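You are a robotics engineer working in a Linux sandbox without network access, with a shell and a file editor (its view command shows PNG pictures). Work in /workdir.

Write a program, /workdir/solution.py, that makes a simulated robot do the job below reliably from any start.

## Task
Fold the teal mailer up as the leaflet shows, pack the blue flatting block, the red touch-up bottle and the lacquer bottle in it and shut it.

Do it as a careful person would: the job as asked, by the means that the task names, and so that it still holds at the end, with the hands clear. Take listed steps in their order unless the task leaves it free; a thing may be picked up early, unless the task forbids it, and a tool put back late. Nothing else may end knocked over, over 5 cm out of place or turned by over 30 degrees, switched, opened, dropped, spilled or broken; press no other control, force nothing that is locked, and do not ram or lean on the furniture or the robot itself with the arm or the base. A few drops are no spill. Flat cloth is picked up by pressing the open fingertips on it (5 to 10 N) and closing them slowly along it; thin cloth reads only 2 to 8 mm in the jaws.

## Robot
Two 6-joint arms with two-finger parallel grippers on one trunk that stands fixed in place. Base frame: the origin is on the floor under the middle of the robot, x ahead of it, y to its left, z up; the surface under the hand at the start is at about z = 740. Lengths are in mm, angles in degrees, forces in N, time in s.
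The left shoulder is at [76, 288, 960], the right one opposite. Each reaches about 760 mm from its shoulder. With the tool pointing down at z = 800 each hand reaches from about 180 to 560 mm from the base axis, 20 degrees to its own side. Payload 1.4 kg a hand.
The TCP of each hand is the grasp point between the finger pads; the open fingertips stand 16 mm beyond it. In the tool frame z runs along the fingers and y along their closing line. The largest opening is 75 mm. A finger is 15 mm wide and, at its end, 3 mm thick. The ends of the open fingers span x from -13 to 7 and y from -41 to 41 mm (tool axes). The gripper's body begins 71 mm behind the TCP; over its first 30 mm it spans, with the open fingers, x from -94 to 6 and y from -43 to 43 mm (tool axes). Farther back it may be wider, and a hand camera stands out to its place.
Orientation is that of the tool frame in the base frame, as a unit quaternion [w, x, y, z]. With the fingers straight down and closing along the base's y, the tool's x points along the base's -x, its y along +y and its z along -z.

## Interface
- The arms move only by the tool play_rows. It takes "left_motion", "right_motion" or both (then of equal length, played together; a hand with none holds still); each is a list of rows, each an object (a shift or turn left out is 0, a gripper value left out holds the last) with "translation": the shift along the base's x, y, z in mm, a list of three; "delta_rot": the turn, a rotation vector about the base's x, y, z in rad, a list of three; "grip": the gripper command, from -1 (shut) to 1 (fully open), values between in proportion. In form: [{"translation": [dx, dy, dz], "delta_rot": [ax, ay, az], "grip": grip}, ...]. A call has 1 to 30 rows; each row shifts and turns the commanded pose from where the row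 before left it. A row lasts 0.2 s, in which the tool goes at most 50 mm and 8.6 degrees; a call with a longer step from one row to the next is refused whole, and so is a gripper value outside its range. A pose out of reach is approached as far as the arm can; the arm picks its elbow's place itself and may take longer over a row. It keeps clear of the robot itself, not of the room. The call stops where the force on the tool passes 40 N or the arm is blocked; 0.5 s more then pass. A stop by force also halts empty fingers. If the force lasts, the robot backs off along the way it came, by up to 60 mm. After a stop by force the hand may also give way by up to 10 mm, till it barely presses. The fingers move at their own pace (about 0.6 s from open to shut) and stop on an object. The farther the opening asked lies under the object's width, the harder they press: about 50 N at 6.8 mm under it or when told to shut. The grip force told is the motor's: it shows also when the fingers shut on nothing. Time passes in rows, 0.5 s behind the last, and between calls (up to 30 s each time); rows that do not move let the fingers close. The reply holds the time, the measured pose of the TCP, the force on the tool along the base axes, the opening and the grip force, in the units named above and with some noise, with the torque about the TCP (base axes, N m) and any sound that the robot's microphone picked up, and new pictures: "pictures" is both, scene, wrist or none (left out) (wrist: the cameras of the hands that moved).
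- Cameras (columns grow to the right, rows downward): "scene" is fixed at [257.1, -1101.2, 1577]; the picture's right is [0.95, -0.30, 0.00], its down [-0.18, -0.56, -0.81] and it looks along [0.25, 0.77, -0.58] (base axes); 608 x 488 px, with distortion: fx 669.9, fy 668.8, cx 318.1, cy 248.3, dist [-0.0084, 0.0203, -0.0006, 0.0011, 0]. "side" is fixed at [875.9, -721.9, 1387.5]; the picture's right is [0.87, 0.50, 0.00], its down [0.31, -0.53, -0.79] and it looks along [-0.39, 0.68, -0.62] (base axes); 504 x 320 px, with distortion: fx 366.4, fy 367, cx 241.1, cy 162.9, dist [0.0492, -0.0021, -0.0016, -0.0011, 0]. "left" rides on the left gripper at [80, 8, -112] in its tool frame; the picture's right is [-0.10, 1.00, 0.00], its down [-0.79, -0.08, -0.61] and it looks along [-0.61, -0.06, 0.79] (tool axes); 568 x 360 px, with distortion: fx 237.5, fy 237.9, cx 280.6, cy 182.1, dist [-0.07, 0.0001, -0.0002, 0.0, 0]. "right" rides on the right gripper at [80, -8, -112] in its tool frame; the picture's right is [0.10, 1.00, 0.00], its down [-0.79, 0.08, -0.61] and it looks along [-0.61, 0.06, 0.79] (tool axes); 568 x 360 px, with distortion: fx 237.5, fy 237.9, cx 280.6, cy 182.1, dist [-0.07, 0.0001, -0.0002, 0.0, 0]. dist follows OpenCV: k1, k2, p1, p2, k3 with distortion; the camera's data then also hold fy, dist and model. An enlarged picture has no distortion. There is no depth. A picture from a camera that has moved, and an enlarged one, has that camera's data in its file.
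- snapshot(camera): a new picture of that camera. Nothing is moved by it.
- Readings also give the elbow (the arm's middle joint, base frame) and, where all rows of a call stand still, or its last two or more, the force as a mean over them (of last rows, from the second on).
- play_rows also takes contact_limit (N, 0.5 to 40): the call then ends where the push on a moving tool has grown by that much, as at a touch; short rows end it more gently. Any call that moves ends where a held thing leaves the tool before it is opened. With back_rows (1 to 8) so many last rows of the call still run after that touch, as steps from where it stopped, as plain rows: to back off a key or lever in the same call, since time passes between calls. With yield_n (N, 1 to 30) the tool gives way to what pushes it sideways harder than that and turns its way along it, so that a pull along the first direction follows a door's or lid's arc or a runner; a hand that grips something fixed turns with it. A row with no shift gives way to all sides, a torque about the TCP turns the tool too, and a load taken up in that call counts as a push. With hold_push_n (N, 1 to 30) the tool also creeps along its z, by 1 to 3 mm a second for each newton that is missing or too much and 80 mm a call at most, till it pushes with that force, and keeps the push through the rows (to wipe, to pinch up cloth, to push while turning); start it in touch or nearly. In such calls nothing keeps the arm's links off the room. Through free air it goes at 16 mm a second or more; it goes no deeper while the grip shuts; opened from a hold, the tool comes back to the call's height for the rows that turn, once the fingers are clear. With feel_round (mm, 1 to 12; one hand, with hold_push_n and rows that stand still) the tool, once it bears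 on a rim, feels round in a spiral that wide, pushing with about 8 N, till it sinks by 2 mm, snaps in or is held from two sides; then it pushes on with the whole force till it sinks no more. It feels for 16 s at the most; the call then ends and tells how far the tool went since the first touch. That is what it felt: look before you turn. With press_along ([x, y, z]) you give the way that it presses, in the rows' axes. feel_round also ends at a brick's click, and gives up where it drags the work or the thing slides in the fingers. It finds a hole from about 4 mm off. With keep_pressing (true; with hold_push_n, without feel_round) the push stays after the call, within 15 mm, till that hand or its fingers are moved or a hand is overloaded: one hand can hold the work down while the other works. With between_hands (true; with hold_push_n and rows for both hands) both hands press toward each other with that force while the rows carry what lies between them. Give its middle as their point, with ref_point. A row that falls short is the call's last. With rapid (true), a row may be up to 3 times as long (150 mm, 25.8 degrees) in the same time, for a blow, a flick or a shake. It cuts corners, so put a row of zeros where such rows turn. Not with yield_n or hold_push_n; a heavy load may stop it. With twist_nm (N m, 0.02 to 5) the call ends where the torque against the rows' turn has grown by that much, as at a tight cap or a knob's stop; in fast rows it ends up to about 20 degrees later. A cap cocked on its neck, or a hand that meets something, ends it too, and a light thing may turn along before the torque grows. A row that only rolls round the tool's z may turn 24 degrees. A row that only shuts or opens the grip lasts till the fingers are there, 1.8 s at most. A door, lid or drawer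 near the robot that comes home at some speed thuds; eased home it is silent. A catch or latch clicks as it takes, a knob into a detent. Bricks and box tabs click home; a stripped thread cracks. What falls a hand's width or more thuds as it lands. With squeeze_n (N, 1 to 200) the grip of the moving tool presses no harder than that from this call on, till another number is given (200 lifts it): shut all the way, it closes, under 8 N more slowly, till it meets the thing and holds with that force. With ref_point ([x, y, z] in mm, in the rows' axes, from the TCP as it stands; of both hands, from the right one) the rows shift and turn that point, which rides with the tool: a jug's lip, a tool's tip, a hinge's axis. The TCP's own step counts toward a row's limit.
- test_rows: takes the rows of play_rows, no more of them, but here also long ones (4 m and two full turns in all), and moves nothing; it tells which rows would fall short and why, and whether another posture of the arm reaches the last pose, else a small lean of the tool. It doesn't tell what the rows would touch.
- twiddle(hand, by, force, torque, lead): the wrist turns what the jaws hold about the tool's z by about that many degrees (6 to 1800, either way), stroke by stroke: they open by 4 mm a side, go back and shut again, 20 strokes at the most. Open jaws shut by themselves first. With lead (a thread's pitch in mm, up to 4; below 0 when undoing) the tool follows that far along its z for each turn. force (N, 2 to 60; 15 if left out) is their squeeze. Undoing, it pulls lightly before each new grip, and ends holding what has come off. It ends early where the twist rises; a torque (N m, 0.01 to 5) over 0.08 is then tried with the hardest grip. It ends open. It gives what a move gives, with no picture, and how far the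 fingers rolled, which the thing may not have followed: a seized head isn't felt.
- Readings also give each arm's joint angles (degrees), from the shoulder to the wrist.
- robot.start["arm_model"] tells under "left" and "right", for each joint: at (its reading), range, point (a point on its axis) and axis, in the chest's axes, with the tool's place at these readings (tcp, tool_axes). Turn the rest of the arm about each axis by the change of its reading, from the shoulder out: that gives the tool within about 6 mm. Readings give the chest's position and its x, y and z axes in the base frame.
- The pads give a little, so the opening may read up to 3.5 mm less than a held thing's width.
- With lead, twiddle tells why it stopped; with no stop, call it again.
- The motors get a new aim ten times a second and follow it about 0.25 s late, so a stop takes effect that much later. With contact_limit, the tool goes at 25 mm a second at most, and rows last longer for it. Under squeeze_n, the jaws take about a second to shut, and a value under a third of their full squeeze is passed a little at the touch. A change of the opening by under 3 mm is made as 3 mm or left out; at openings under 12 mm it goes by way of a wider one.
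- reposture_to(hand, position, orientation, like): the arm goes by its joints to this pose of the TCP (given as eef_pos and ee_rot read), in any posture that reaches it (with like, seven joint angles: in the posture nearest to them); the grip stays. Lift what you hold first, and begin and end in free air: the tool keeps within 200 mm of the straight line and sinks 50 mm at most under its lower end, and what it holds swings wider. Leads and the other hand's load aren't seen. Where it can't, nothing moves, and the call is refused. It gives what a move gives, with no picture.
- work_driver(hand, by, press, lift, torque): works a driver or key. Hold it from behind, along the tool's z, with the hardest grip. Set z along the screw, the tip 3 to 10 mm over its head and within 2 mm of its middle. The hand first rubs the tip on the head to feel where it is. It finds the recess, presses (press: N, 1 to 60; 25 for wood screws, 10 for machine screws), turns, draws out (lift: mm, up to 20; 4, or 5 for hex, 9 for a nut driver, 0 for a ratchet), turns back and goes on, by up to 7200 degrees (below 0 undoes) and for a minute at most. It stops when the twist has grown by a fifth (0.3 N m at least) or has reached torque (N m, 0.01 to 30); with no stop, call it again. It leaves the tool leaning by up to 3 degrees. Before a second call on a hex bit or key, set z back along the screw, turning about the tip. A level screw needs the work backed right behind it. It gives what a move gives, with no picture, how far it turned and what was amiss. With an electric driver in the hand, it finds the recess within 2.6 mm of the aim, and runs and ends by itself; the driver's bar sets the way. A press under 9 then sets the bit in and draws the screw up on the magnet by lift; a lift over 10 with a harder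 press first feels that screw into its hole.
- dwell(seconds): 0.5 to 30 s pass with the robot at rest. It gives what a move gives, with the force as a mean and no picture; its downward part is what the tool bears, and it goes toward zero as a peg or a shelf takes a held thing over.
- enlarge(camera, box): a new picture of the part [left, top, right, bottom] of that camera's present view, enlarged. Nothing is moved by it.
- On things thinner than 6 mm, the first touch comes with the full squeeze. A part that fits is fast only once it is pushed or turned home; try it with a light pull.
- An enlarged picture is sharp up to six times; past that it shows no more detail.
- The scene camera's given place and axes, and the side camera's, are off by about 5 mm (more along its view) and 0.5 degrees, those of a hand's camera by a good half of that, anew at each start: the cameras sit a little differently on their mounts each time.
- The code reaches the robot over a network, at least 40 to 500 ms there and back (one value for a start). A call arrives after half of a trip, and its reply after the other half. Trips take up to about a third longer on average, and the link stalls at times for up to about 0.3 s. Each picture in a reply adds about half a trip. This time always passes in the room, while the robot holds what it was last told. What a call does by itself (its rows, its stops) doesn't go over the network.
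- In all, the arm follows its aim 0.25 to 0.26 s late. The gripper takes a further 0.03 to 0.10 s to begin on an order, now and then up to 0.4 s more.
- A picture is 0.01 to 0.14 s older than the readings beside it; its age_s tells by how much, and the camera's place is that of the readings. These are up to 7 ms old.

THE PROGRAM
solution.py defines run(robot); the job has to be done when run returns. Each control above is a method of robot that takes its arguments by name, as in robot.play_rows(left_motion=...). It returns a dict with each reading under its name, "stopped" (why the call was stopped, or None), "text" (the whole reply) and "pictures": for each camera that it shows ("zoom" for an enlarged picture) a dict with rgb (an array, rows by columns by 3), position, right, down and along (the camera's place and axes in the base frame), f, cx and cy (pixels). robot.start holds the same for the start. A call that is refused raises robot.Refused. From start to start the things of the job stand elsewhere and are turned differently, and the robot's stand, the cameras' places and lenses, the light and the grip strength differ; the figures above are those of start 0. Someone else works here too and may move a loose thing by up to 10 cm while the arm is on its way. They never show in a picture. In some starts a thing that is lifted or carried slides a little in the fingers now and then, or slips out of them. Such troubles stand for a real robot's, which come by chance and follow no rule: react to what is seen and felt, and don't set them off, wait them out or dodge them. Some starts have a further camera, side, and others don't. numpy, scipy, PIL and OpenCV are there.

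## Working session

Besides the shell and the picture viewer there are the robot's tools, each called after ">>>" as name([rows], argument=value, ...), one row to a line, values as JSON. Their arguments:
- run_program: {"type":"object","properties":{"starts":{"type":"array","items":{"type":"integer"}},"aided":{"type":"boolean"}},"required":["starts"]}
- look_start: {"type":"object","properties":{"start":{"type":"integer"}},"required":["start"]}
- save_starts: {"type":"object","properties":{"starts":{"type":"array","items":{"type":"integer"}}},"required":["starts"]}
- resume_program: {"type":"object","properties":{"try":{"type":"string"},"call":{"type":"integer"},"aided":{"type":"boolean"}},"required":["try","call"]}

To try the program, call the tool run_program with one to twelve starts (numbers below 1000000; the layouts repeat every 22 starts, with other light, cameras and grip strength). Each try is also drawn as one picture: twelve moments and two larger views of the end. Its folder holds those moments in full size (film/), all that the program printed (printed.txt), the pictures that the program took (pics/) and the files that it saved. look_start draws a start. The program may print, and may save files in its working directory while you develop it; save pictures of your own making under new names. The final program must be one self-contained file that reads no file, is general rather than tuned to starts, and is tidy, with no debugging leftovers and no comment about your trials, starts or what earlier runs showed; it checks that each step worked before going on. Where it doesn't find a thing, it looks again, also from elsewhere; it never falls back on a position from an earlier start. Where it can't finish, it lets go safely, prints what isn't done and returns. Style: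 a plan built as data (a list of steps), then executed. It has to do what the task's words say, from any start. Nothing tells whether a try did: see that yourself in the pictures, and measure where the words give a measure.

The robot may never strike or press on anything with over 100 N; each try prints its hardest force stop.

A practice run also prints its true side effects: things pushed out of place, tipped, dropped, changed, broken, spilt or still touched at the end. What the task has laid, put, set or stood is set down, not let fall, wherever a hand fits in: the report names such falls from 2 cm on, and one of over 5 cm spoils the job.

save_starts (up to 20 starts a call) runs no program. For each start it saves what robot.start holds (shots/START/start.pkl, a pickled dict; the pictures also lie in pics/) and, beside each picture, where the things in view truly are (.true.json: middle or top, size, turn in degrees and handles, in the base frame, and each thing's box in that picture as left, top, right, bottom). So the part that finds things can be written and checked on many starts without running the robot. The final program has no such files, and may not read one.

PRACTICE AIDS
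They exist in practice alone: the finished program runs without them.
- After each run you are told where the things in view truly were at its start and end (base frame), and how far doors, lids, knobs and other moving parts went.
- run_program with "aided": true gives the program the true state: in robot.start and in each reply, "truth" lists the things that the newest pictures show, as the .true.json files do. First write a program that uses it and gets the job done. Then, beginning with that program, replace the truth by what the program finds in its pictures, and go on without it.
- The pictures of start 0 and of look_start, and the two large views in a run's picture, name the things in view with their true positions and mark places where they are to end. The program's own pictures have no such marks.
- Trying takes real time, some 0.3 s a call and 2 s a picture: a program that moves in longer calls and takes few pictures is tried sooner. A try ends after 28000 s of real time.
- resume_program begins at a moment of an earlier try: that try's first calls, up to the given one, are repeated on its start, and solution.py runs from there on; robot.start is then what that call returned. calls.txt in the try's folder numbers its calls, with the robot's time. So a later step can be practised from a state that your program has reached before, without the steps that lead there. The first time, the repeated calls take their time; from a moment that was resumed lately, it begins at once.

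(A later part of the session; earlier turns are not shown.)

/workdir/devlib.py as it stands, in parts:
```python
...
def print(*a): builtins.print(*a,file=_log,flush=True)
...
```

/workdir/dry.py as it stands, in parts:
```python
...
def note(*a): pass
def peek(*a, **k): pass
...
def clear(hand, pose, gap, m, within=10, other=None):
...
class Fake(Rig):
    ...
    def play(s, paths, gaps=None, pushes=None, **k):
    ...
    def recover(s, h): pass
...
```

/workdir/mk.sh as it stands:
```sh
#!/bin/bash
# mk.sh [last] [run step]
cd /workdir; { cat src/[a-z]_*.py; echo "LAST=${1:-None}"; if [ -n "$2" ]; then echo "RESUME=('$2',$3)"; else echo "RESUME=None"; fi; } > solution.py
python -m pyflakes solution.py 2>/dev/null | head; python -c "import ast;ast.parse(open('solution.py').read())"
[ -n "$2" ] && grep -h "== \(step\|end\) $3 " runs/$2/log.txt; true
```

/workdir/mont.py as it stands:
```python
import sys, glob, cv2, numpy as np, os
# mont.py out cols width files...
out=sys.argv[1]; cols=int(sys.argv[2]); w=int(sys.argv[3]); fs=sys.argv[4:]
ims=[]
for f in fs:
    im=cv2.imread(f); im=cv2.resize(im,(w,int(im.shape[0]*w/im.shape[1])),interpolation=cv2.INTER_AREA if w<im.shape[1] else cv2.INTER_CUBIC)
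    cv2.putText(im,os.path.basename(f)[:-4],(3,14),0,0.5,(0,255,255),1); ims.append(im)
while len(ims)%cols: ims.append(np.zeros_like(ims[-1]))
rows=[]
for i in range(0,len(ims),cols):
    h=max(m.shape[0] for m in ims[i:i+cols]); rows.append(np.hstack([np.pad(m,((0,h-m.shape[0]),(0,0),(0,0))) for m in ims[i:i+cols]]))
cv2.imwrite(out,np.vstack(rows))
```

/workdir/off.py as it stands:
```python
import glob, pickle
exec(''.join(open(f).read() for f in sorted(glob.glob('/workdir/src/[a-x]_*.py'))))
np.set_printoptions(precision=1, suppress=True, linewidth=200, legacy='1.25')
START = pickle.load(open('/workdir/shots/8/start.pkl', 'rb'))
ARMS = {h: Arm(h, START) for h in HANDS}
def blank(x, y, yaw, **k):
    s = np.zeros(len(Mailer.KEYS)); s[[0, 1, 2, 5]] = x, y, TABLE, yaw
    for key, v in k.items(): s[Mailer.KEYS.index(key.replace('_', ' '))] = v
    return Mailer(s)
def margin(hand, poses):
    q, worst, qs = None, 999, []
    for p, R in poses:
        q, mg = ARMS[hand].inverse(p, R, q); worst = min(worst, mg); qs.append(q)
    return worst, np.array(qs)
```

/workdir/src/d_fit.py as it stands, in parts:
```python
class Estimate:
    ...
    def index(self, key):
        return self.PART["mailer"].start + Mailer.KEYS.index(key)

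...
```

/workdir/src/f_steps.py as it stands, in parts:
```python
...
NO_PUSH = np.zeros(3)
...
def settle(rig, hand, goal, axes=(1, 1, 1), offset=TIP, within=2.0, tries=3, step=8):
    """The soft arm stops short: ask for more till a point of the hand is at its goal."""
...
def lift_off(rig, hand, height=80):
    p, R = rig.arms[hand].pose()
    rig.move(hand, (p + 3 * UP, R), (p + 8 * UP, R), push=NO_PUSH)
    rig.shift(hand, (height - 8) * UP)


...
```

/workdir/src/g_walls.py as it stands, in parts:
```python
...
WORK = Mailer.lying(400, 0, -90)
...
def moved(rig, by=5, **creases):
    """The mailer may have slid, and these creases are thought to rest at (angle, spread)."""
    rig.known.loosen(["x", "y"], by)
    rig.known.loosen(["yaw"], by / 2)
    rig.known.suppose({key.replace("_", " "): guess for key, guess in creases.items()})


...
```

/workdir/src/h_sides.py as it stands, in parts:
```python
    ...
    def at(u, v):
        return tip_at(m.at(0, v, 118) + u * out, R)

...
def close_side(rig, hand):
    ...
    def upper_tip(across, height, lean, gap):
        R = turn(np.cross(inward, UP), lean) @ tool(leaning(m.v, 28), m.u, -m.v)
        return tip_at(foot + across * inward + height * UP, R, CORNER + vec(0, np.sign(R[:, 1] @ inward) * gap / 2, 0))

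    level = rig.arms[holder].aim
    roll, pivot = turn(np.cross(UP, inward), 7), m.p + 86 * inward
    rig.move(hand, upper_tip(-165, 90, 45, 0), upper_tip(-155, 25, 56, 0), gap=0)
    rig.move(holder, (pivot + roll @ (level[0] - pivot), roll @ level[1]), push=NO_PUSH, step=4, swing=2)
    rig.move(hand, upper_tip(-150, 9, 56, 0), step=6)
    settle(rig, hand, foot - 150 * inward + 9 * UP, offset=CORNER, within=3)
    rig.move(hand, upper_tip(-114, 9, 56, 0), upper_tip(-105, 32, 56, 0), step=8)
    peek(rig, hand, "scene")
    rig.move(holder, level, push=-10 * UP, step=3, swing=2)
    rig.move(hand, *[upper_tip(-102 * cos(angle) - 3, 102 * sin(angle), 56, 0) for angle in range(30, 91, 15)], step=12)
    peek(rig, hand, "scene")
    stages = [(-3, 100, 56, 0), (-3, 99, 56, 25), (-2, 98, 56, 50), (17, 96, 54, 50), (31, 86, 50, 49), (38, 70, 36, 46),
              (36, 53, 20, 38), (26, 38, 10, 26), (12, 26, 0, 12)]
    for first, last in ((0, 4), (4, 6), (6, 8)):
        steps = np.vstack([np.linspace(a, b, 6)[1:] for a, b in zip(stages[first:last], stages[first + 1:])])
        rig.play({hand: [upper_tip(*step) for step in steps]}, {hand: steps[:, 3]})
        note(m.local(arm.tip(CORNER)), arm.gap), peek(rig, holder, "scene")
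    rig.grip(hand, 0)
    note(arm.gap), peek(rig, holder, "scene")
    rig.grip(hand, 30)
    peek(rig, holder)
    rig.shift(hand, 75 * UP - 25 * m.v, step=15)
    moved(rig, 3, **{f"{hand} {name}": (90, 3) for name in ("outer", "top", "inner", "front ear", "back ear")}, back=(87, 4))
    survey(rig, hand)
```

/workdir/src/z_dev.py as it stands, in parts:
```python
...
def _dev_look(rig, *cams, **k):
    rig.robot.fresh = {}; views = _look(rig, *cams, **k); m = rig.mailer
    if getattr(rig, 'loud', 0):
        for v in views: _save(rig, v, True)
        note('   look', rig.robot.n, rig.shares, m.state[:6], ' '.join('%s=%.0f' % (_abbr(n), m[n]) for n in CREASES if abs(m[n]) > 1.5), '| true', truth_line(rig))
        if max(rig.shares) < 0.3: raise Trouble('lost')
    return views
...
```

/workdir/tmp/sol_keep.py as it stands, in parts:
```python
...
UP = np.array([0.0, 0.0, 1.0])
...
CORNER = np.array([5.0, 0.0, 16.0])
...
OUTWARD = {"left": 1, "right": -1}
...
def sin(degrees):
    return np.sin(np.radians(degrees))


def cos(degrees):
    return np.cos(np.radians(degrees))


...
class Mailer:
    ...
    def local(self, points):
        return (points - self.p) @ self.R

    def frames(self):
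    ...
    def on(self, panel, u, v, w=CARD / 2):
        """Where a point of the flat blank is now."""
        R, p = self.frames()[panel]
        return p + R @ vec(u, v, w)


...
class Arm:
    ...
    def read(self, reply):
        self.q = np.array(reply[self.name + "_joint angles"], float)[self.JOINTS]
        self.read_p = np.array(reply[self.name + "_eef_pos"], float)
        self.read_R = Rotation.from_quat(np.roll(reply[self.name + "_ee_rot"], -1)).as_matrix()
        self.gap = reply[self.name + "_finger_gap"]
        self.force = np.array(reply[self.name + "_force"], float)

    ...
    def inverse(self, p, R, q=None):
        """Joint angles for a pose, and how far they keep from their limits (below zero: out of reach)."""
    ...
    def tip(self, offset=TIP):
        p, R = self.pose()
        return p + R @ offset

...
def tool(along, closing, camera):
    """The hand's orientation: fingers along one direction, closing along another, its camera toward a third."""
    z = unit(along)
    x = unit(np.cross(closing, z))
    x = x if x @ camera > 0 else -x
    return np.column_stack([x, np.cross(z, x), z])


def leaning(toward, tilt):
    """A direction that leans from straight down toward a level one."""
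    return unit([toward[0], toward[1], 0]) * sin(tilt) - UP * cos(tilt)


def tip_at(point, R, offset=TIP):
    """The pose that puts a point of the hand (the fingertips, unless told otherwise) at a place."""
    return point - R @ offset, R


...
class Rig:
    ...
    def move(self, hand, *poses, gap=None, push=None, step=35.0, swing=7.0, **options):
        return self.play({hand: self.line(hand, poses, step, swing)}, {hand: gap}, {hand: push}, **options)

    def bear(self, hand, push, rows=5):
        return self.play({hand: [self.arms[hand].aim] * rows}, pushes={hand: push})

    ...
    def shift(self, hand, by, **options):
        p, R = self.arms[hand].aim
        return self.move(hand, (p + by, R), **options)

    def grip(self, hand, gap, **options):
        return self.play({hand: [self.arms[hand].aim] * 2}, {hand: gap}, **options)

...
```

```bash
cd /workdir && ./lg
```

```text
--- 048_start8
== step 17 survey [] call 237
look 241 [0.49 0.33 0.28] [403.9 -4.1 740. 0. -0. -93.9] front=88 back=72 lid=2 LFE=85 LBE=83 | true [415.0, -1.0, 741.0] y-93.0 t0 front=82 LBE=84 LFE=88 RO=2
== step 18 hold_front [left] call 241
pinch 2.1
== step 19 fold_ear [right front] call 246
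[ 57.7 -27.2 15.9] [ 57.7 -26.8 15. ] [-43.9 -49.6 27.1]
peek 257 [415.0, 0.0, 741.0] y-93.0 t0 back=71 front=90 LBE=84 LFE=88 RFE=150 RO=2
look 263 [0.40 0.35] [403.6 -5.7 740. 0. -0. -93.8] front=89 back=72 lid=2 LFE=85 LBE=83 RFE=84 | true [415.0, 0.0, 741.0] y-93.0 t0 back=71 front=90 LBE=84 LFE=88 lid=3 RFE=87
== step 20 fold_ear [right back] call 263
[56.5 35.4 16.7] [57.7 32.9 15. ] [-45.7 -49.5 27. ]
peek 274 [414.0, 0.0, 741.0] y-93.0 t0 back=69 front=90 LBE=84 LFE=88 lid=3 RBE=156 RFE=87 RO=2
look 280 [0.42 0.37] [403.2 -5.2 740. 0. -0. -93.8] front=90 back=71 lid=2 LFE=85 LBE=83 RFE=84 RBE=91 | true [414.0, 1.0, 741.0] y-93.0 t0 back=69 front=90 LBE=84 LFE=88 lid=3 RBE=92 RFE=87
== step 21 right_back [right] call 280
peek 283 [414.0, 0.0, 742.0] y-93.0 t0 back=90 front=90 LBE=84 LFE=88 lid=2 RBE=92 RFE=87 RW=13
== step 22 close_side [right] call 285
peek 292 [414.0, 1.0, 751.0] y-93.0 t6 back=82 front=90 LBE=84 LFE=88 LO=6 RBE=92 RFE=87 RI=2 RO=9 RT=2
peek 296 [414.0, 4.0, 741.0] y-93.0 t0 back=82 front=90 LBE=84 LFE=88 RFE=89 RI=5 RO=82 RT=6
[77.6 -7.9 68.2] 49.7
peek 299 [414.0, 4.0, 741.0] y-93.0 t0 back=82 front=90 LBE=84 LFE=88 RBE=92 RFE=90 RI=12 RO=90 RT=41
[65.7 -5.1 57.5] 39.8
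peek 302 [414.0, 4.0, 741.0] y-93.0 t0 back=82 front=90 LBE=84 LFE=88 RBE=91 RFE=90 RI=13 RO=90 RT=87
[75.6 -3. 44.4] 15.1
peek 305 [414.0, 4.0, 741.0] y-93.0 t0 back=82 front=90 LBE=84 LFE=88 RBE=90 RFE=90 RI=74 RO=90 RT=89
14.6
peek 308 [414.0, 4.0, 741.0] y-93.0 t0 back=83 front=90 LBE=84 LFE=88 RBE=90 RFE=90 RI=75 RO=90 RT=88
peek 310 [414.0, 4.0, 741.0] y-93.0 t0 back=83 front=90 LBE=84 LFE=88 RBE=89 RFE=89 RI=67 RO=89 RT=89
look 314 [0.18 0.17] [403.5 -3. 740. 0. -0. -93.6] front=89 back=81 lid=2 LFE=85 LBE=83 RFE=90 RBE=90 RO=90 RT=90 RI=90 | true [414.0, 4.0, 741.0] y-93.0 t0 back=81 front=90 LBE=84 LFE=88 lid=2 RFE=87 RI=40 RT=51
Traceback (most recent call last): File "solution.py", line 1266, in run note('== step', i, step.__name__, args, 'call', rig.robot.n); _dump(rig, 'ck%d.pkl' % i); step(rig, *args) ~~~~^^^^^^^^^^^^ File "solution.py", line 1169, in close_side survey(r
```

```bash
cd /workdir
cd runs/048_start8; python ../../mont.py ../../tmp/m.png 2 800 v298_left.jpg v301_left.jpg v307_left.jpg v308_scene.jpg
```

```text
(no output)
```

View /workdir/tmp/m.png

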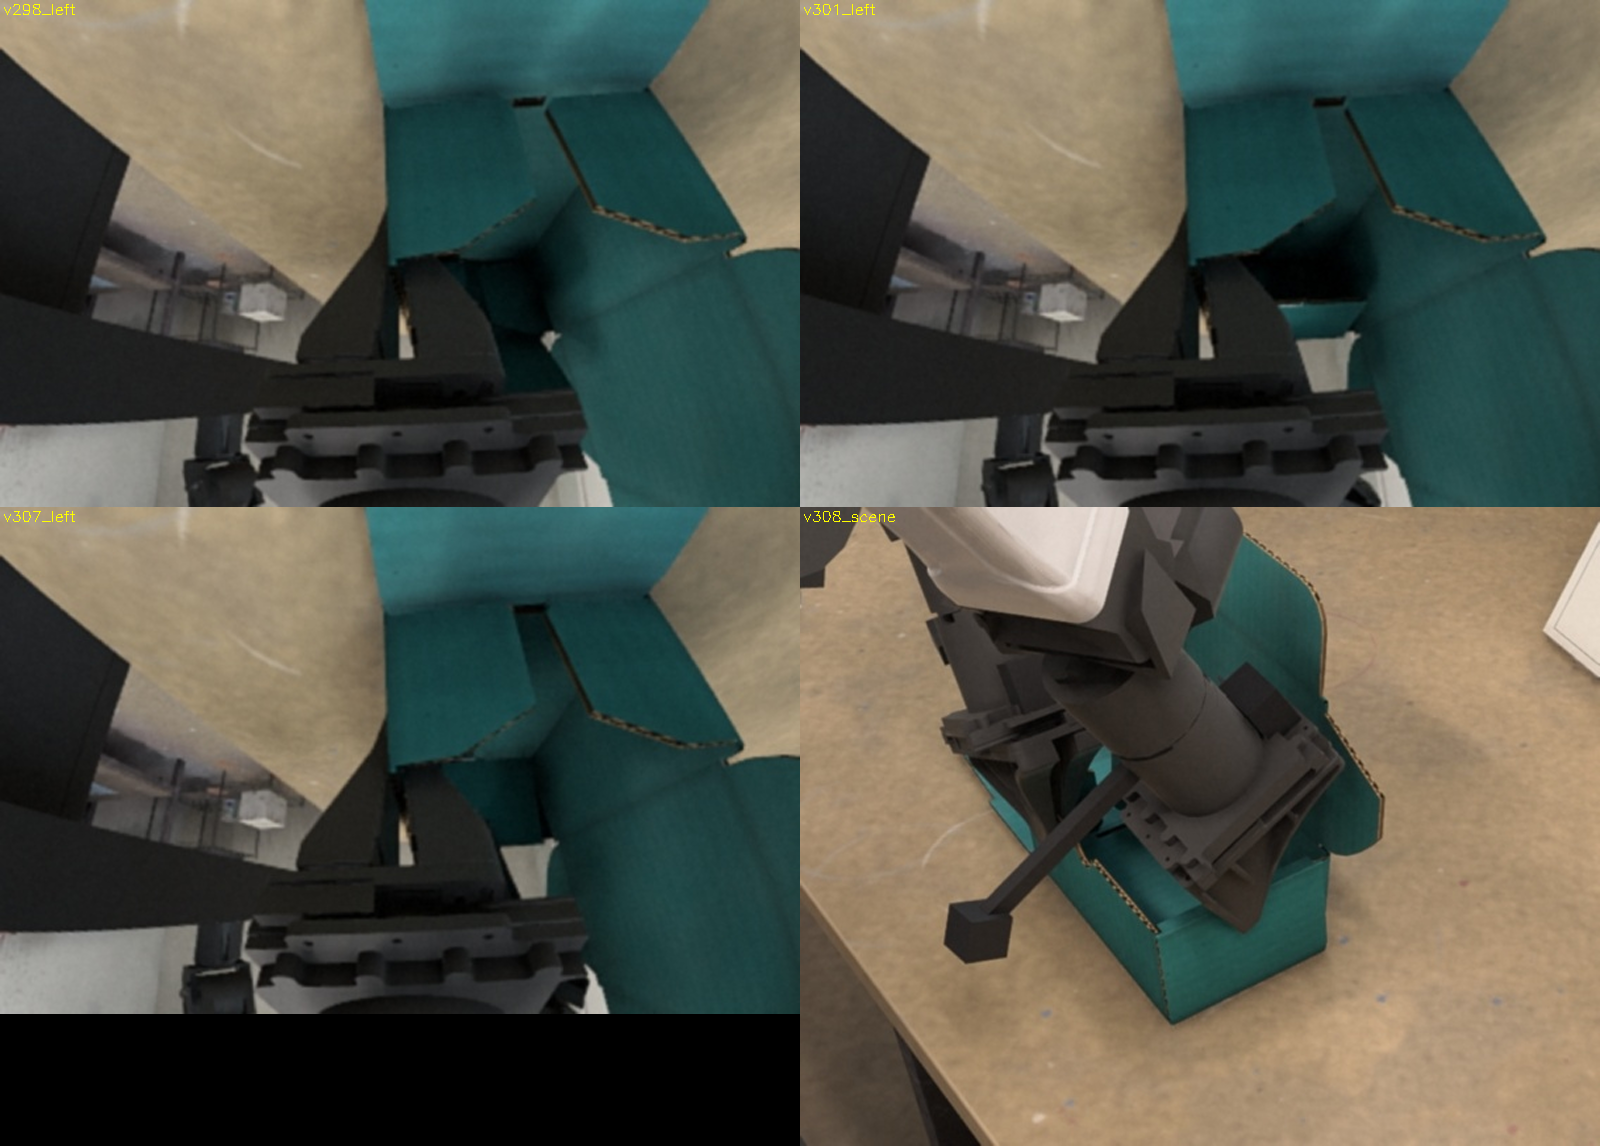

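```bash
cd /workdir && python - <<'E'
s=open('/workdir/src/h_sides.py').read()
a=s.index('    stages = [')
b=s.index('    rig.shift(hand, 75 * UP - 25 * m.v')
s=s[:a]+'''    stages = [(-3, 100, 56, 0), (-3, 99, 56, 25), (-2, 98, 56, 50), (17, 96, 54, 50), (31, 86, 50, 49), (38, 70, 36, 46),
              (38, 53, 20, 40), (35, 36, 10, 36), (34, 12, 0, 35)]
    steps = np.vstack([np.linspace(a, b, 5)[1:] for a, b in zip(stages, stages[1:])])
    rig.play({hand: [upper_tip(*step) for step in steps]}, {hand: steps[:, 3]})
    note(m.local(arm.tip(CORNER)), arm.gap), peek(rig, holder)
    rig.play({hand: [upper_tip(gap, 14 + (35 - gap) / 6, 0, gap) for gap in (30, 26, 22, 18, 14, 10, 10, 10, 10)]}, {hand: [32, 28, 24, 20, 16, 12, 0, 0, 0]})
    note(m.local(arm.tip(CORNER)), arm.gap), peek(rig, holder)
    rig.grip(hand, 30)
    peek(rig, holder)
'''+s[b:]
s=s.replace('''    peek(rig, hand, "scene")\n''','')
open('/workdir/src/h_sides.py','w').write(s)
E
./mk.sh None 048_start8 22
```

```text
== step 22 close_side [right] call 285
```

>>> resume_program(try="048_start8", call=285, aided=true)

```text
start 8: the program ran to its end; ended at 577 s after 19 calls; force stops 0; side effects: kit box front is still touched; picture: runs/049_start8/film.png
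truly, at the start (base frame, mm): teal mailer middle [442.0, 18.0, 741.0], turned 162.0 degrees; blue flatting block middle [456.0, -307.0, 750.0], turned -114.0 degrees; teal mailer inside top [440.0, 15.0, 743.0], turned 162.0 degrees; red touch-up bottle middle [403.0, 218.0, 760.0], turned 129.0 degrees; lacquer bottle middle [560.0, 326.0, 760.0], turned -149.0 degrees; teal mailer right lid wing middle [298.0, -103.0, 741.0], turned to 0.0 degrees (shut 90.0, open 0.0); teal mailer right back ear middle [318.0, -25.0, 741.0], turned to 0.0 degrees (shut 90.0, open 0.0); teal mailer right front ear middle [368.0, 127.0, 741.0], turned to -0.0 degrees (shut 90.0, open 0.0); teal mailer lid middle [391.0, -135.0, 741.0], turned to -0.0 degrees (shut 90.0, open 0.0); teal mailer back wall middle [416.0, -59.0, 741.0], turned to -0.0 degrees (shut 90.0, open 0.0); teal mailer tuck flap middle [367.0, -207.0, 741.0], turned to -0.0 degrees (shut 90.0, open 0.0); teal mailer right wall top middle [295.0, 67.0, 741.0], turned to -0.0 degrees (shut 90.0, open 0.0); teal mailer right outer wall middle [329.0, 56.0, 741.0], turned to -0.0 degrees (shut 90.0, open 0.0); teal mailer right inner wall middle [262.0, 78.0, 741.0], turned to -0.0 degrees (shut 90.0, open 0.0); teal mailer front wall middle [467.0, 95.0, 741.0], turned to 0.0 degrees (shut 90.0, open 0.0); teal mailer left lid wing middle [484.0, -165.0, 741.0], turned to 0.0 degrees (shut 90.0, open 0.0)
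truly, at the end (base frame, mm): teal mailer middle [415.0, 3.0, 742.0], turned -93.0 degrees; blue flatting block middle [541.0, -392.0, 750.0], turned -115.0 degrees; teal mailer inside top [419.0, 3.0, 744.0], turned -93.0 degrees; teal mailer left front ear middle [392.0, 88.0, 773.0], turned to 87.5 degrees (shut 90.0, open 0.0); teal mailer front wall middle [366.0, 6.0, 775.0], turned to 89.8 degrees (shut 90.0, open 0.0); teal mailer left back ear middle [452.0, 86.0, 775.0], turned to 83.6 degrees (shut 90.0, open 0.0); teal mailer left outer wall middle [421.0, 121.0, 742.0], turned to 0.8 degrees (shut 90.0, open 0.0); teal mailer back wall middle [469.0, 0.0, 774.0], turned to 81.5 degrees (shut 90.0, open 0.0); teal mailer left wall top middle [423.0, 157.0, 742.0], turned to -0.2 degrees (shut 90.0, open 0.0); teal mailer right front ear middle [384.0, -78.0, 774.0], turned to 89.4 degrees (shut 90.0, open 0.0); teal mailer right inner wall middle [411.0, -76.0, 778.0], turned to 104.5 degrees (shut 90.0, open 0.0); teal mailer left lid wing middle [484.0, 98.0, 852.0], turned to 0.9 degrees (shut 90.0, open 0.0); teal mailer lid middle [479.0, 0.0, 853.0], turned to 2.3 degrees (shut 90.0, open 0.0); teal mailer right wall top middle [411.0, -79.0, 809.0], turned to 74.7 degrees (shut 90.0, open 0.0); teal mailer right outer wall middle [411.0, -83.0, 775.0], turned to 89.7 degrees (shut 90.0, open 0.0); teal mailer left inner wall middle [425.0, 192.0, 742.0], turned to 0.2 degrees (shut 90.0, open 0.0)
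truly, parts that move: teal mailer right lid wing turns from 90 (shut) to 0 (open) degrees: 0 at the start, 0 to 12.8 on the way, 1.4 at the end; teal mailer right back ear turns from 90 (shut) to 0 (open) degrees: 0 at the start, -1.3 to 156.7 on the way, 89.5 at the end; teal mailer right front ear turns from 90 (shut) to 0 (open) degrees: -0 at the start, -1.2 to 157.7 on the way, 89.4 at the end; teal mailer lid turns from 90 (shut) to 0 (open) degrees: -0 at the start, -0 to 2.9 on the way, 2.3 at the end; teal mailer back wall turns from 90 (shut) to 0 (open) degrees: -0 at the start, -0 to 90.2 on the way, 81.5 at the end; teal mailer tuck flap turns from 90 (shut) to 0 (open) degrees: -0 at the start, -1.5 to 1.1 on the way, -1.5 at the end; teal mailer right wall top turns from 90 (shut) to 0 (open) degrees: -0 at the start, -0.8 to 88.2 on the way, 74.7 at the end; teal mailer right outer wall turns from 90 (shut) to 0 (open) degrees: -0 at the start, -0 to 90.3 on the way, 89.7 at the end
```

```bash
cd /workdir && ./lg
```

```text
--- 049_start8
== step 22 close_side [right] call 285
[66.1 -1.1 22.9] 34.3
peek 295 [414.0, 5.0, 741.0] y-93.0 t0 back=82 front=90 LBE=84 LFE=88 lid=2 RBE=90 RFE=90 RI=63 RO=90 RT=88
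# 296 stopped in row 6 (right hand): the held thing left the tool; the commanded pose is now the measured one
[78.7 -2.2 22.8] 12.5
peek 297 [415.0, 3.0, 742.0] y-93.0 t1 back=82 front=90 LBE=84 LFE=88 lid=2 RBE=90 RFE=89 RI=105 RO=90 RT=74
peek 299 [415.0, 3.0, 742.0] y-93.0 t1 back=82 front=90 LBE=84 LFE=88 lid=2 RBE=90 RFE=89 RI=104 RO=90 RT=75
look 304 [0.27 0.20] [404.6 -1.5 740. 0. -0. -93.7] front=90 back=82 lid=2 LFE=85 LBE=83 RFE=90 RBE=90 RO=90 RT=90 RI=90 | true [415.0, 3.0, 742.0] y-93.0 t0 back=82 front=90 LBE=84 LFE=88 lid=2 RFE=89 RI=104 RO=90 RT=75
Traceback (most recent call last): File "solution.py", line 1263, in run note('== step', i, step.__name__, args, 'call', rig.robot.n); _dump(rig, 'ck%d.pkl' % i); step(rig, *args) ~~~~^^^^^^^^^^^^ File "solution.py", line 1166, in close_side survey(r
```

```bash
cd /workdir && python - <<'E'
s=open('/workdir/src/h_sides.py').read()
a=s.index('    rig.play({hand: [upper_tip(gap, 14')
b=s.index('    moved(rig, 3, **{f"{hand} {name}"')
s=s[:a]+'''    rig.play({hand: [upper_tip(gap, 14 + (35 - gap) / 6, 0, gap) for gap in (30, 26, 22, 18, 14, 10)]}, {hand: [32, 28, 24, 20, 16, 12]})
    rig.grip(hand, 0)
    note(m.local(arm.tip(CORNER)), arm.gap), peek(rig, holder)
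    top = m.at(m.local(arm.tip(CORNER))[0], -12, 69)
    rig.grip(hand, 26)
    rig.shift(hand, 65 * UP - 10 * m.v, step=15)
    R = tool(leaning(m.v, 14), m.u, -m.v)
    rig.move(hand, tip_at(top + 10 * UP, R, CORNER), gap=0)
    rig.recover(hand)
    settle(rig, hand, top + 8 * UP, offset=CORNER, within=1.2, tries=4)
    rig.shift(hand, -8 * UP, step=4)
    for force in (8, 16, 24):
        rig.bear(hand, -force * UP, 4)
        note(force, m.local(arm.tip(CORNER)), arm.force), peek(rig, holder)
    lift_off(rig, hand, 40)
'''+s[b:]
open('/workdir/src/h_sides.py','w').write(s)
s=open('/workdir/src/z_dev.py').read()
s=s.replace("max(rig.shares) < 0.3","max(rig.shares) < 0.15")
open('/workdir/src/z_dev.py','w').write(s)
E
./mk.sh None 048_start8 22
```

```text
== step 22 close_side [right] call 285
```

>>> resume_program(try="048_start8", call=285, aided=true)

```text
start 8: the program ran to its end; ended at 595 s after 38 calls; force stops 0; side effects: none; picture: runs/050_start8/film.png
truly, at the start (base frame, mm): teal mailer middle [442.0, 18.0, 741.0], turned 162.0 degrees; blue flatting block middle [456.0, -307.0, 750.0], turned -114.0 degrees; teal mailer inside top [440.0, 15.0, 743.0], turned 162.0 degrees; red touch-up bottle middle [403.0, 218.0, 760.0], turned 129.0 degrees; lacquer bottle middle [560.0, 326.0, 760.0], turned -149.0 degrees; teal mailer right lid wing middle [298.0, -103.0, 741.0], turned to 0.0 degrees (shut 90.0, open 0.0); teal mailer right back ear middle [318.0, -25.0, 741.0], turned to 0.0 degrees (shut 90.0, open 0.0); teal mailer right front ear middle [368.0, 127.0, 741.0], turned to -0.0 degrees (shut 90.0, open 0.0); teal mailer lid middle [391.0, -135.0, 741.0], turned to -0.0 degrees (shut 90.0, open 0.0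); teal mailer back wall middle [416.0, -59.0, 741.0], turned to -0.0 degrees (shut 90.0, open 0.0); teal mailer tuck flap middle [367.0, -207.0, 741.0], turned to -0.0 degrees (shut 90.0, open 0.0); teal mailer right wall top middle [295.0, 67.0, 741.0], turned to -0.0 degrees (shut 90.0, open 0.0); teal mailer right outer wall middle [329.0, 56.0, 741.0], turned to -0.0 degrees (shut 90.0, open 0.0); teal mailer right inner wall middle [262.0, 78.0, 741.0], turned to -0.0 degrees (shut 90.0, open 0.0); teal mailer front wall middle [467.0, 95.0, 741.0], turned to 0.0 degrees (shut 90.0, open 0.0); teal mailer left lid wing middle [484.0, -165.0, 741.0], turned to 0.0 degrees (shut 90.0, open 0.0)
truly, at the end (base frame, mm): teal mailer middle [436.0, -17.0, 741.0], turned -93.0 degrees; blue flatting block middle [541.0, -392.0, 750.0], turned -115.0 degrees; teal mailer inside top [440.0, -17.0, 743.0], turned -93.0 degrees; red touch-up bottle middle [478.0, 411.0, 760.0], turned 129.0 degrees; lacquer bottle middle [560.0, 326.0, 760.0], turned -149.0 degrees; teal mailer right inner wall middle [430.0, -119.0, 809.0], turned to 59.1 degrees (shut 90.0, open 0.0); teal mailer right wall top middle [429.0, -147.0, 792.0], turned to 48.0 degrees (shut 90.0, open 0.0); teal mailer right front ear middle [397.0, -98.0, 776.0], turned to 86.6 degrees (shut 90.0, open 0.0); teal mailer right lid wing middle [502.0, -119.0, 851.0], turned to 1.3 degrees (shut 90.0, open 0.0); teal mailer right outer wall middle [430.0, -125.0, 765.0], turned to 45.9 degrees (shut 90.0, open 0.0); teal mailer left front ear middle [406.0, 69.0, 776.0], turned to 87.5 degrees (shut 90.0, open 0.0); teal mailer left lid wing middle [513.0, 77.0, 851.0], turned to 0.9 degrees (shut 90.0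, open 0.0); teal mailer front wall middle [380.0, -13.0, 773.0], turned to 78.0 degrees (shut 90.0, open 0.0); teal mailer right back ear middle [466.0, -103.0, 776.0], turned to 83.1 degrees (shut 90.0, open 0.0); teal mailer left back ear middle [476.0, 66.0, 776.0], turned to 83.5 degrees (shut 90.0, open 0.0); teal mailer lid middle [508.0, -21.0, 852.0], turned to 2.0 degrees (shut 90.0, open 0.0)
truly, parts that move: teal mailer right lid wing turns from 90 (shut) to 0 (open) degrees: 0 at the start, 0 to 1.5 on the way, 1.3 at the end; teal mailer right back ear turns from 90 (shut) to 0 (open) degrees: 0 at the start, 0 to 91.5 on the way, 83.1 at the end; teal mailer right front ear turns from 90 (shut) to 0 (open) degrees: -0 at the start, -0 to 89.7 on the way, 86.6 at the end; teal mailer lid turns from 90 (shut) to 0 (open) degrees: -0 at the start, -0 to 2.4 on the way, 2 at the end; teal mailer back wall turns from 90 (shut) to 0 (open) degrees: -0 at the start, -0 to 82.1 on the way, 77.3 at the end; teal mailer tuck flap turns from 90 (shut) to 0 (open) degrees: -0 at the start, -1.3 to -0 on the way, -1.3 at the end; teal mailer right wall top turns from 90 (shut) to 0 (open) degrees: -0 at the start, -0.8 to 88 on the way, 48 at the end; teal mailer right outer wall turns from 90 (shut) to 0 (open) degrees: -0 at the start, -0 to 90.2 on the way, 45.9 at the end
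```

```bash
cd /workdir && ./lg
```

```text
--- 050_start8
== step 22 close_side [right] call 285
[64.8 -1.5 22.4] 34.3
peek 295 [414.0, 5.0, 741.0] y-93.0 t0 back=82 front=90 LBE=84 LFE=88 RBE=90 RFE=90 RI=64 RO=90 RT=88
# 296 stopped in row 6 (right hand): the held thing left the tool; the commanded pose is now the measured one
[78.6 0.4 23.1] 8.3
peek 298 [416.0, 5.0, 742.0] y-93.0 t0 back=82 front=89 LBE=84 LFE=88 RBE=90 RFE=90 RI=112 RO=90 RT=68
8 [ 78.1 -11.5 68.9] [ 0.3 0.2 10.6]
peek 307 [416.0, 4.0, 742.0] y-93.0 t0 back=81 front=90 LBE=84 LFE=88 lid=2 RBE=86 RFE=87 RI=66 RO=48 RT=52
16 [ 79.3 -12.8 67. ] [ 1.1 0.5 14.6]
peek 309 [416.0, 4.0, 742.0] y-93.0 t0 back=81 front=90 LBE=84 LFE=88 lid=2 RBE=85 RFE=87 RI=66 RO=47 RT=52
24 [ 82.1 -16.1 63.9] [ 0.7 -0.4 21.4]
peek 311 [415.0, 4.0, 742.0] y-93.0 t0 back=81 front=90 LBE=84 LFE=88 lid=2 RBE=82 RFE=87 RI=67 RO=46 RT=51
look 316 [0.20 0.18] [404.5 -1.9 740. 0. -0. -94.1] front=89 back=81 lid=2 LFE=85 LBE=83 RFE=90 RBE=90 RO=91 RT=90 RI=90 | true [415.0, 4.0, 742.0] y-93.0 t0 back=81 front=90 LBE=84 LFE=88 lid=2 RFE=87 RI=60 RT=48
== step 23 let_go [left] call 316
== step 24 survey [] call 319
look 323 [0.01 0.01 0.01] [404.6 -2. 740. 0. -0. -94.1] front=89 back=81 lid=2 LFE=85 LBE=83 RFE=90 RBE=90 RO=91 RT=90 RI=90 | true [436.0, -17.0, 741.0] y-93.0 t0 front=78 LBE=84 LFE=88 lid=2 RBE=83 RFE=87 RI=59 RO=46 RT=48
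Traceback (most recent call last): File "solution.py", line 1273, in run note('== step', i, step.__name__, args, 'call', rig.robot.n); _dump(rig, 'ck%d.pkl' % i); step(rig, *args) ~~~~^^^^^^^^^^^^ File "solution.py", line 1016, in survey rig.look(*ha
```

```bash
cd /workdir && python - <<'E'
s=open('/workdir/src/h_sides.py').read()
a=s.index('    rig.play({hand: [upper_tip(gap, 14')
b=s.index('    top = m.at(')
s=s[:a]+'''    rig.play({hand: [upper_tip(across, 19, -7, across + 6) for across in (25, 20, 15, 10, 10, 10)]}, {hand: 0}, squeeze_n=12)
    note(m.local(arm.tip(CORNER)), arm.gap), peek(rig, holder)
    rig.move(hand, upper_tip(10, 12, -7, 16), step=2, push=-10 * UP)
    note(m.local(arm.tip(CORNER)), arm.gap, arm.force), peek(rig, holder)
    rig.bear(hand, NO_PUSH, 2)
'''+s[b:]
s=s.replace("(34, 12, 0, 35)]","(32, 12, -5, 36)]").replace("rig.grip(hand, 26)","rig.grip(hand, 30, squeeze_n=200); peek(rig, holder)")
s=s.replace("m.at(m.local(arm.tip(CORNER))[0], -12, 69)","m.at(-82.4 * OUTWARD[hand], -12, 69)")
open('/workdir/src/h_sides.py','w').write(s)
E
./mk.sh 23 048_start8 22
```

```text
== step 22 close_side [right] call 285
```

>>> resume_program(try="048_start8", call=285, aided=true)

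```text
start 8: the program ran to its end; ended at 589 s after 33 calls; force stops 0; side effects: kit box front is still touched; picture: runs/051_start8/film.png
truly, at the start (base frame, mm): teal mailer middle [442.0, 18.0, 741.0], turned 162.0 degrees; blue flatting block middle [456.0, -307.0, 750.0], turned -114.0 degrees; teal mailer inside top [440.0, 15.0, 743.0], turned 162.0 degrees; red touch-up bottle middle [403.0, 218.0, 760.0], turned 129.0 degrees; lacquer bottle middle [560.0, 326.0, 760.0], turned -149.0 degrees; teal mailer right lid wing middle [298.0, -103.0, 741.0], turned to 0.0 degrees (shut 90.0, open 0.0); teal mailer right back ear middle [318.0, -25.0, 741.0], turned to 0.0 degrees (shut 90.0, open 0.0); teal mailer right front ear middle [368.0, 127.0, 741.0], turned to -0.0 degrees (shut 90.0, open 0.0); teal mailer lid middle [391.0, -135.0, 741.0], turned to -0.0 degrees (shut 90.0, open 0.0); teal mailer back wall middle [416.0, -59.0, 741.0], turned to -0.0 degrees (shut 90.0, open 0.0); teal mailer tuck flap middle [367.0, -207.0, 741.0], turned to -0.0 degrees (shut 90.0, open 0.0); teal mailer right wall top middle [295.0, 67.0, 741.0], turned to -0.0 degrees (shut 90.0, open 0.0); teal mailer right outer wall middle [329.0, 56.0, 741.0], turned to -0.0 degrees (shut 90.0, open 0.0); teal mailer right inner wall middle [262.0, 78.0, 741.0], turned to -0.0 degrees (shut 90.0, open 0.0); teal mailer front wall middle [467.0, 95.0, 741.0], turned to 0.0 degrees (shut 90.0, open 0.0); teal mailer left lid wing middle [484.0, -165.0, 741.0], turned to 0.0 degrees (shut 90.0, open 0.0)
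truly, at the end (base frame, mm): teal mailer middle [414.0, 4.0, 741.0], turned -93.0 degrees; blue flatting block middle [541.0, -392.0, 750.0], turned -115.0 degrees; teal mailer inside top [418.0, 4.0, 743.0], turned -93.0 degrees; red touch-up bottle middle [478.0, 411.0, 760.0], turned 129.0 degrees; teal mailer left front ear middle [391.0, 88.0, 772.0], turned to 87.5 degrees (shut 90.0, open 0.0); teal mailer front wall middle [366.0, 6.0, 774.0], turned to 90.1 degrees (shut 90.0, open 0.0); teal mailer left back ear middle [447.0, 87.0, 773.0], turned to 83.6 degrees (shut 90.0, open 0.0); teal mailer left outer wall middle [420.0, 122.0, 742.0], turned to 0.7 degrees (shut 90.0, open 0.0); teal mailer back wall middle [464.0, 1.0, 774.0], turned to 88.3 degrees (shut 90.0, open 0.0); teal mailer left wall top middle [422.0, 158.0, 742.0], turned to -0.2 degrees (shut 90.0, open 0.0); teal mailer left lid wing middle [472.0, 99.0, 853.0], turned to 0.9 degrees (shut 90.0, open 0.0); teal mailer lid middle [468.0, 1.0, 854.0], turned to -1.5 degrees (shut 90.0, open 0.0); teal mailer right front ear middle [383.0, -77.0, 772.0], turned to 89.4 degrees (shut 90.0, open 0.0); teal mailer right inner wall middle [410.0, -75.0, 775.0], turned to 90.0 degrees (shut 90.0, open 0.0); teal mailer right wall top middle [410.0, -79.0, 807.0], turned to 89.3 degrees (shut 90.0, open 0.0); teal mailer right outer wall middle [410.0, -82.0, 774.0], turned to 89.6 degrees (shut 90.0, open 0.0)
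truly, parts that move: teal mailer right lid wing turns from 90 (shut) to 0 (open) degrees: 0 at the start, 0 to 1.5 on the way, 0.9 at the end; teal mailer right back ear turns from 90 (shut) to 0 (open) degrees: 0 at the start, 0 to 91.5 on the way, 89.4 at the end; teal mailer right front ear turns from 90 (shut) to 0 (open) degrees: -0 at the start, -0 to 92 on the way, 89.4 at the end; teal mailer lid turns from 90 (shut) to 0 (open) degrees: -0 at the start, -7 to 2.3 on the way, -1.5 at the end; teal mailer back wall turns from 90 (shut) to 0 (open) degrees: -0 at the start, -0 to 88.3 on the way, 88.3 at the end; teal mailer tuck flap turns from 90 (shut) to 0 (open) degrees: -0 at the start, -0 to -0 on the way, -0 at the end; teal mailer right wall top turns from 90 (shut) to 0 (open) degrees: -0 at the start, -0.8 to 89.3 on the way, 89.3 at the end; teal mailer right outer wall turns from 90 (shut) to 0 (open) degrees: -0 at the start, -0 to 90.5 on the way, 89.6 at the end
```

```bash
cd /workdir && ./lg
```

```text
--- 051_start8
== step 22 close_side [right] call 285
[67.8 -2.5 22.4] 36.4
peek 295 [414.0, 4.0, 741.0] y-93.0 t0 back=82 front=90 LBE=84 LFE=88 RBE=89 RFE=89 RI=65 RO=90 RT=88
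[78.4 -3.6 24.6] 14.3
peek 297 [414.0, 4.0, 741.0] y-93.0 t0 back=82 front=90 LBE=84 LFE=88 RBE=91 RFE=91 RI=110 RO=90 RT=69
# 298 heard: click
[78.7 -6.3 20.2] 11.4 [ 0.7 1. 11.6]
peek 299 [414.0, 4.0, 741.0] y-93.0 t0 back=82 front=90 LBE=84 LFE=88 RBE=90 RFE=90 RI=100 RO=90 RT=80
peek 302 [414.0, 4.0, 741.0] y-93.0 t0 back=88 front=90 LBE=84 LFE=88 RBE=89 RFE=89 RI=100 RO=90 RT=80
8 [ 81.2 -10.4 67.9] [-1. -0.1 7.9]
peek 309 [414.0, 4.0, 741.0] y-93.0 t0 back=86 front=90 LBE=84 LFE=88 lid=-7 RBE=89 RFE=89 RI=100 RO=90 RT=80
16 [ 81.9 -11.9 65.7] [ 1.3 0.8 13.4]
peek 311 [414.0, 4.0, 741.0] y-93.0 t0 back=86 front=90 LBE=84 LFE=88 lid=-7 RBE=89 RFE=89 RI=95 RO=90 RT=84
24 [ 82.8 -14.8 62.5] [ 2. 2. 22.]
peek 313 [414.0, 4.0, 741.0] y-93.0 t0 back=86 front=90 LBE=84 LFE=88 lid=-7 RBE=89 RFE=89 RI=90 RO=90 RT=89
look 318 [0.30 0.20] [403.8 0.2 740. 0. -0. -93.9] front=90 back=86 lid=2 LFE=85 LBE=83 RFE=90 RBE=90 RO=90 RT=90 RI=90 | true [414.0, 4.0, 741.0] y-93.0 t0 back=88 front=90 LBE=84 LFE=88 RFE=89 RI=90 RO=90 RT=89
== end 23 call 318
```

```bash
cd /workdir
python - <<'E'
s=open('/workdir/src/h_sides.py').read()
s=s.replace("m.at(-82.4 * OUTWARD[hand], -12, 69)","m.at(-82.4 * OUTWARD[hand], -14, 69)").replace("R = tool(leaning(m.v, 14), m.u, -m.v)","R = tool(leaning(m.v, 20), m.u, -m.v)")
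s=s.replace('''    for force in (8, 16, 24):
        rig.bear(hand, -force * UP, 4)
        note(force, m.local(arm.tip(CORNER)), arm.force), peek(rig, holder)
''','''    rig.bear(hand, -25 * UP, 12)
    note(m.local(arm.tip(CORNER)), arm.force), peek(rig, holder)
''')
open('/workdir/src/h_sides.py','w').write(s)
E
cat > tmp/t2.py <<'E'
exec(open('/workdir/dry.py').read())
BOX=dict(back=88,front=90,**{f'{s}_{n}':90 for s in ('left','right') for n in ('outer','top','inner','front_ear','back_ear')})
print(ARMS['right'].limits.T)
for x in (405,):
 for lam in (0,15,30,45):
  for cam in (1,-1):
    out=[];cl={}
    for T in (0,40,80,110,130,150):
        m=blank(x,0,-90,tuck=T,lid=-5,**BOX); Rt,pt=m.frames()['tuck']; al=Rt[:,1]
        R=tool(-m.u*cos(lam)-al*sin(lam),Rt[:,2],cam*al); P=tip_at(m.on('tuck',42,240),R)
        q,mg=ARMS['right'].inverse(*P,q=None if T==0 else q); out.append(round(mg))
        for k,v in clear('right',P,2,m,6).items():
            if 'tuck' not in k: cl.setdefault(k,T)
    print(x,lam,cam,out,cl)
E
python tmp/t2.py; ./mk.sh None 051_start8 23
```

```text
[[-148.  -88.    2.  -88.    2. -118.]
 [ 173.  118.  175.   88.  178.  118.]]
405 0 1 [-55, -29, 8, 8, 8, 8] {'fin:lid': 0, 'fin:RW': 0, 'rail:RW': 0, 'tip:lid': 150}
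405 0 -1 [8, 10, 3, -5, -7, -25] {'fin:RW': 130, 'rail:RW': 130, 'fin:lid': 150}
405 15 1 [-7, 5, 19, -6, -20, -32] {'fin:RW': 0, 'fin:lid': 110, 'rail:RW': 110, 'tip:lid': 150}
405 15 -1 [16, 25, 10, -22, -35, -41] {'fin:lid': 150, 'fin:RBE': 150, 'fin:RW': 150, 'fin:RO': 150, 'fin:RT': 150, 'fin:RI': 150, 'rail:RW': 150, 'body:table': 150}
405 30 1 [7, 11, 18, -18, -35, -47] {'fin:RW': 110, 'fin:lid': 150, 'rail:RW': 150, 'cam:table': 150}
405 30 -1 [30, 43, 13, -32, -46, -52] {'fin:front': 130, 'fin:RFE': 130, 'fin:RO': 130, 'fin:RT': 130, 'fin:RI': 130, 'rail:front': 130, 'rail:RFE': 130, 'rail:RO': 130, 'rail:RT': 130, 'rail:RI': 130, 'body:table': 130, 'fin:RBE': 150, 'rail:floor': 150, 'rail:RBE': 150, 'rail:table': 150}
405 45 1 [9, 11, 17, -29, -46, -57] {'fin:lid': 150, 'fin:RW': 150, 'body:table': 150, 'cam:floor': 150, 'cam:front': 150, 'cam:RFE': 150, 'cam:RO': 150, 'cam:RI': 150, 'cam:table': 150}
405 45 -1 [25, 54, 17, -36, -51, -56] {'body:stand': 110, 'fin:front': 130, 'fin:RT': 130, 'fin:RI': 130, 'rail:front': 130, 'rail:RFE': 130, 'rail:RO': 130, 'rail:RT': 130, 'rail:RI': 130, 'body:front': 130, 'body:RFE': 130, 'body:RO': 130, 'body:table': 130, 'fin:RBE': 150, 'fin:RO': 150, 'rail:floor': 150, 'rail:RBE': 150, 'rail:table': 150, 'body:RI': 150}
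== end 23 call 318
```

>>> resume_program(try="051_start8", call=318, aided=true)

```text
start 8: the program ran to its end; ended at 651 s after 48 calls; force stops 0; side effects: none; picture: runs/052_start8/film.png
truly, at the start (base frame, mm): teal mailer middle [442.0, 18.0, 741.0], turned 162.0 degrees; blue flatting block middle [456.0, -307.0, 750.0], turned -114.0 degrees; teal mailer inside top [440.0, 15.0, 743.0], turned 162.0 degrees; red touch-up bottle middle [403.0, 218.0, 760.0], turned 129.0 degrees; lacquer bottle middle [560.0, 326.0, 760.0], turned -149.0 degrees; teal mailer right lid wing middle [298.0, -103.0, 741.0], turned to 0.0 degrees (shut 90.0, open 0.0); teal mailer right back ear middle [318.0, -25.0, 741.0], turned to 0.0 degrees (shut 90.0, open 0.0); teal mailer right front ear middle [368.0, 127.0, 741.0], turned to -0.0 degrees (shut 90.0, open 0.0); teal mailer lid middle [391.0, -135.0, 741.0], turned to -0.0 degrees (shut 90.0, open 0.0); teal mailer back wall middle [416.0, -59.0, 741.0], turned to -0.0 degrees (shut 90.0, open 0.0); teal mailer tuck flap middle [367.0, -207.0, 741.0], turned to -0.0 degrees (shut 90.0, open 0.0); teal mailer right wall top middle [295.0, 67.0, 741.0], turned to -0.0 degrees (shut 90.0, open 0.0); teal mailer right outer wall middle [329.0, 56.0, 741.0], turned to -0.0 degrees (shut 90.0, open 0.0); teal mailer right inner wall middle [262.0, 78.0, 741.0], turned to -0.0 degrees (shut 90.0, open 0.0); teal mailer front wall middle [467.0, 95.0, 741.0], turned to 0.0 degrees (shut 90.0, open 0.0); teal mailer left lid wing middle [484.0, -165.0, 741.0], turned to 0.0 degrees (shut 90.0, open 0.0)
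truly, at the end (base frame, mm): teal mailer middle [412.0, -1.0, 741.0], turned -93.0 degrees; blue flatting block middle [541.0, -392.0, 750.0], turned -115.0 degrees; teal mailer inside top [416.0, -1.0, 743.0], turned -93.0 degrees; red touch-up bottle middle [478.0, 411.0, 760.0], turned 129.0 degrees; lacquer bottle middle [560.0, 326.0, 760.0], turned -149.0 degrees; teal mailer left inner wall middle [417.0, 103.0, 812.0], turned to 46.6 degrees (shut 90.0, open 0.0); teal mailer right wall top middle [408.0, -84.0, 807.0], turned to 89.3 degrees (shut 90.0, open 0.0); teal mailer right lid wing middle [460.0, -102.0, 853.0], turned to 0.9 degrees (shut 90.0, open 0.0); teal mailer left wall top middle [418.0, 130.0, 791.0], turned to 55.1 degrees (shut 90.0, open 0.0); teal mailer left lid wing middle [470.0, 94.0, 853.0], turned to -1.2 degrees (shut 90.0, open 0.0); teal mailer right front ear middle [381.0, -82.0, 772.0], turned to 89.4 degrees (shut 90.0, open 0.0); teal mailer left front ear middle [389.0, 84.0, 772.0], turned to 87.7 degrees (shut 90.0, open 0.0); teal mailer right outer wall middle [408.0, -87.0, 774.0], turned to 89.6 degrees (shut 90.0, open 0.0); teal mailer right inner wall middle [408.0, -80.0, 775.0], turned to 90.1 degrees (shut 90.0, open 0.0); teal mailer left outer wall middle [417.0, 108.0, 765.0], turned to 44.8 degrees (shut 90.0, open 0.0); teal mailer right back ear middle [436.0, -85.0, 773.0], turned to 89.4 degrees (shut 90.0, open 0.0)
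truly, parts that move: teal mailer right lid wing turns from 90 (shut) to 0 (open) degrees: 0 at the start, 0 to 1.5 on the way, 0.9 at the end; teal mailer right back ear turns from 90 (shut) to 0 (open) degrees: 0 at the start, 0 to 91.5 on the way, 89.4 at the end; teal mailer right front ear turns from 90 (shut) to 0 (open) degrees: -0 at the start, -0 to 92 on the way, 89.4 at the end; teal mailer lid turns from 90 (shut) to 0 (open) degrees: -0 at the start, -7 to 2.3 on the way, -1.3 at the end; teal mailer back wall turns from 90 (shut) to 0 (open) degrees: -0 at the start, -0 to 88.4 on the way, 88.4 at the end; teal mailer tuck flap turns from 90 (shut) to 0 (open) degrees: -0 at the start, -1.2 to -0 on the way, -1.2 at the end; teal mailer right wall top turns from 90 (shut) to 0 (open) degrees: -0 at the start, -0.8 to 89.3 on the way, 89.3 at the end; teal mailer right outer wall turns from 90 (shut) to 0 (open) degrees: -0 at the start, -0 to 90.5 on the way, 89.6 at the end
```

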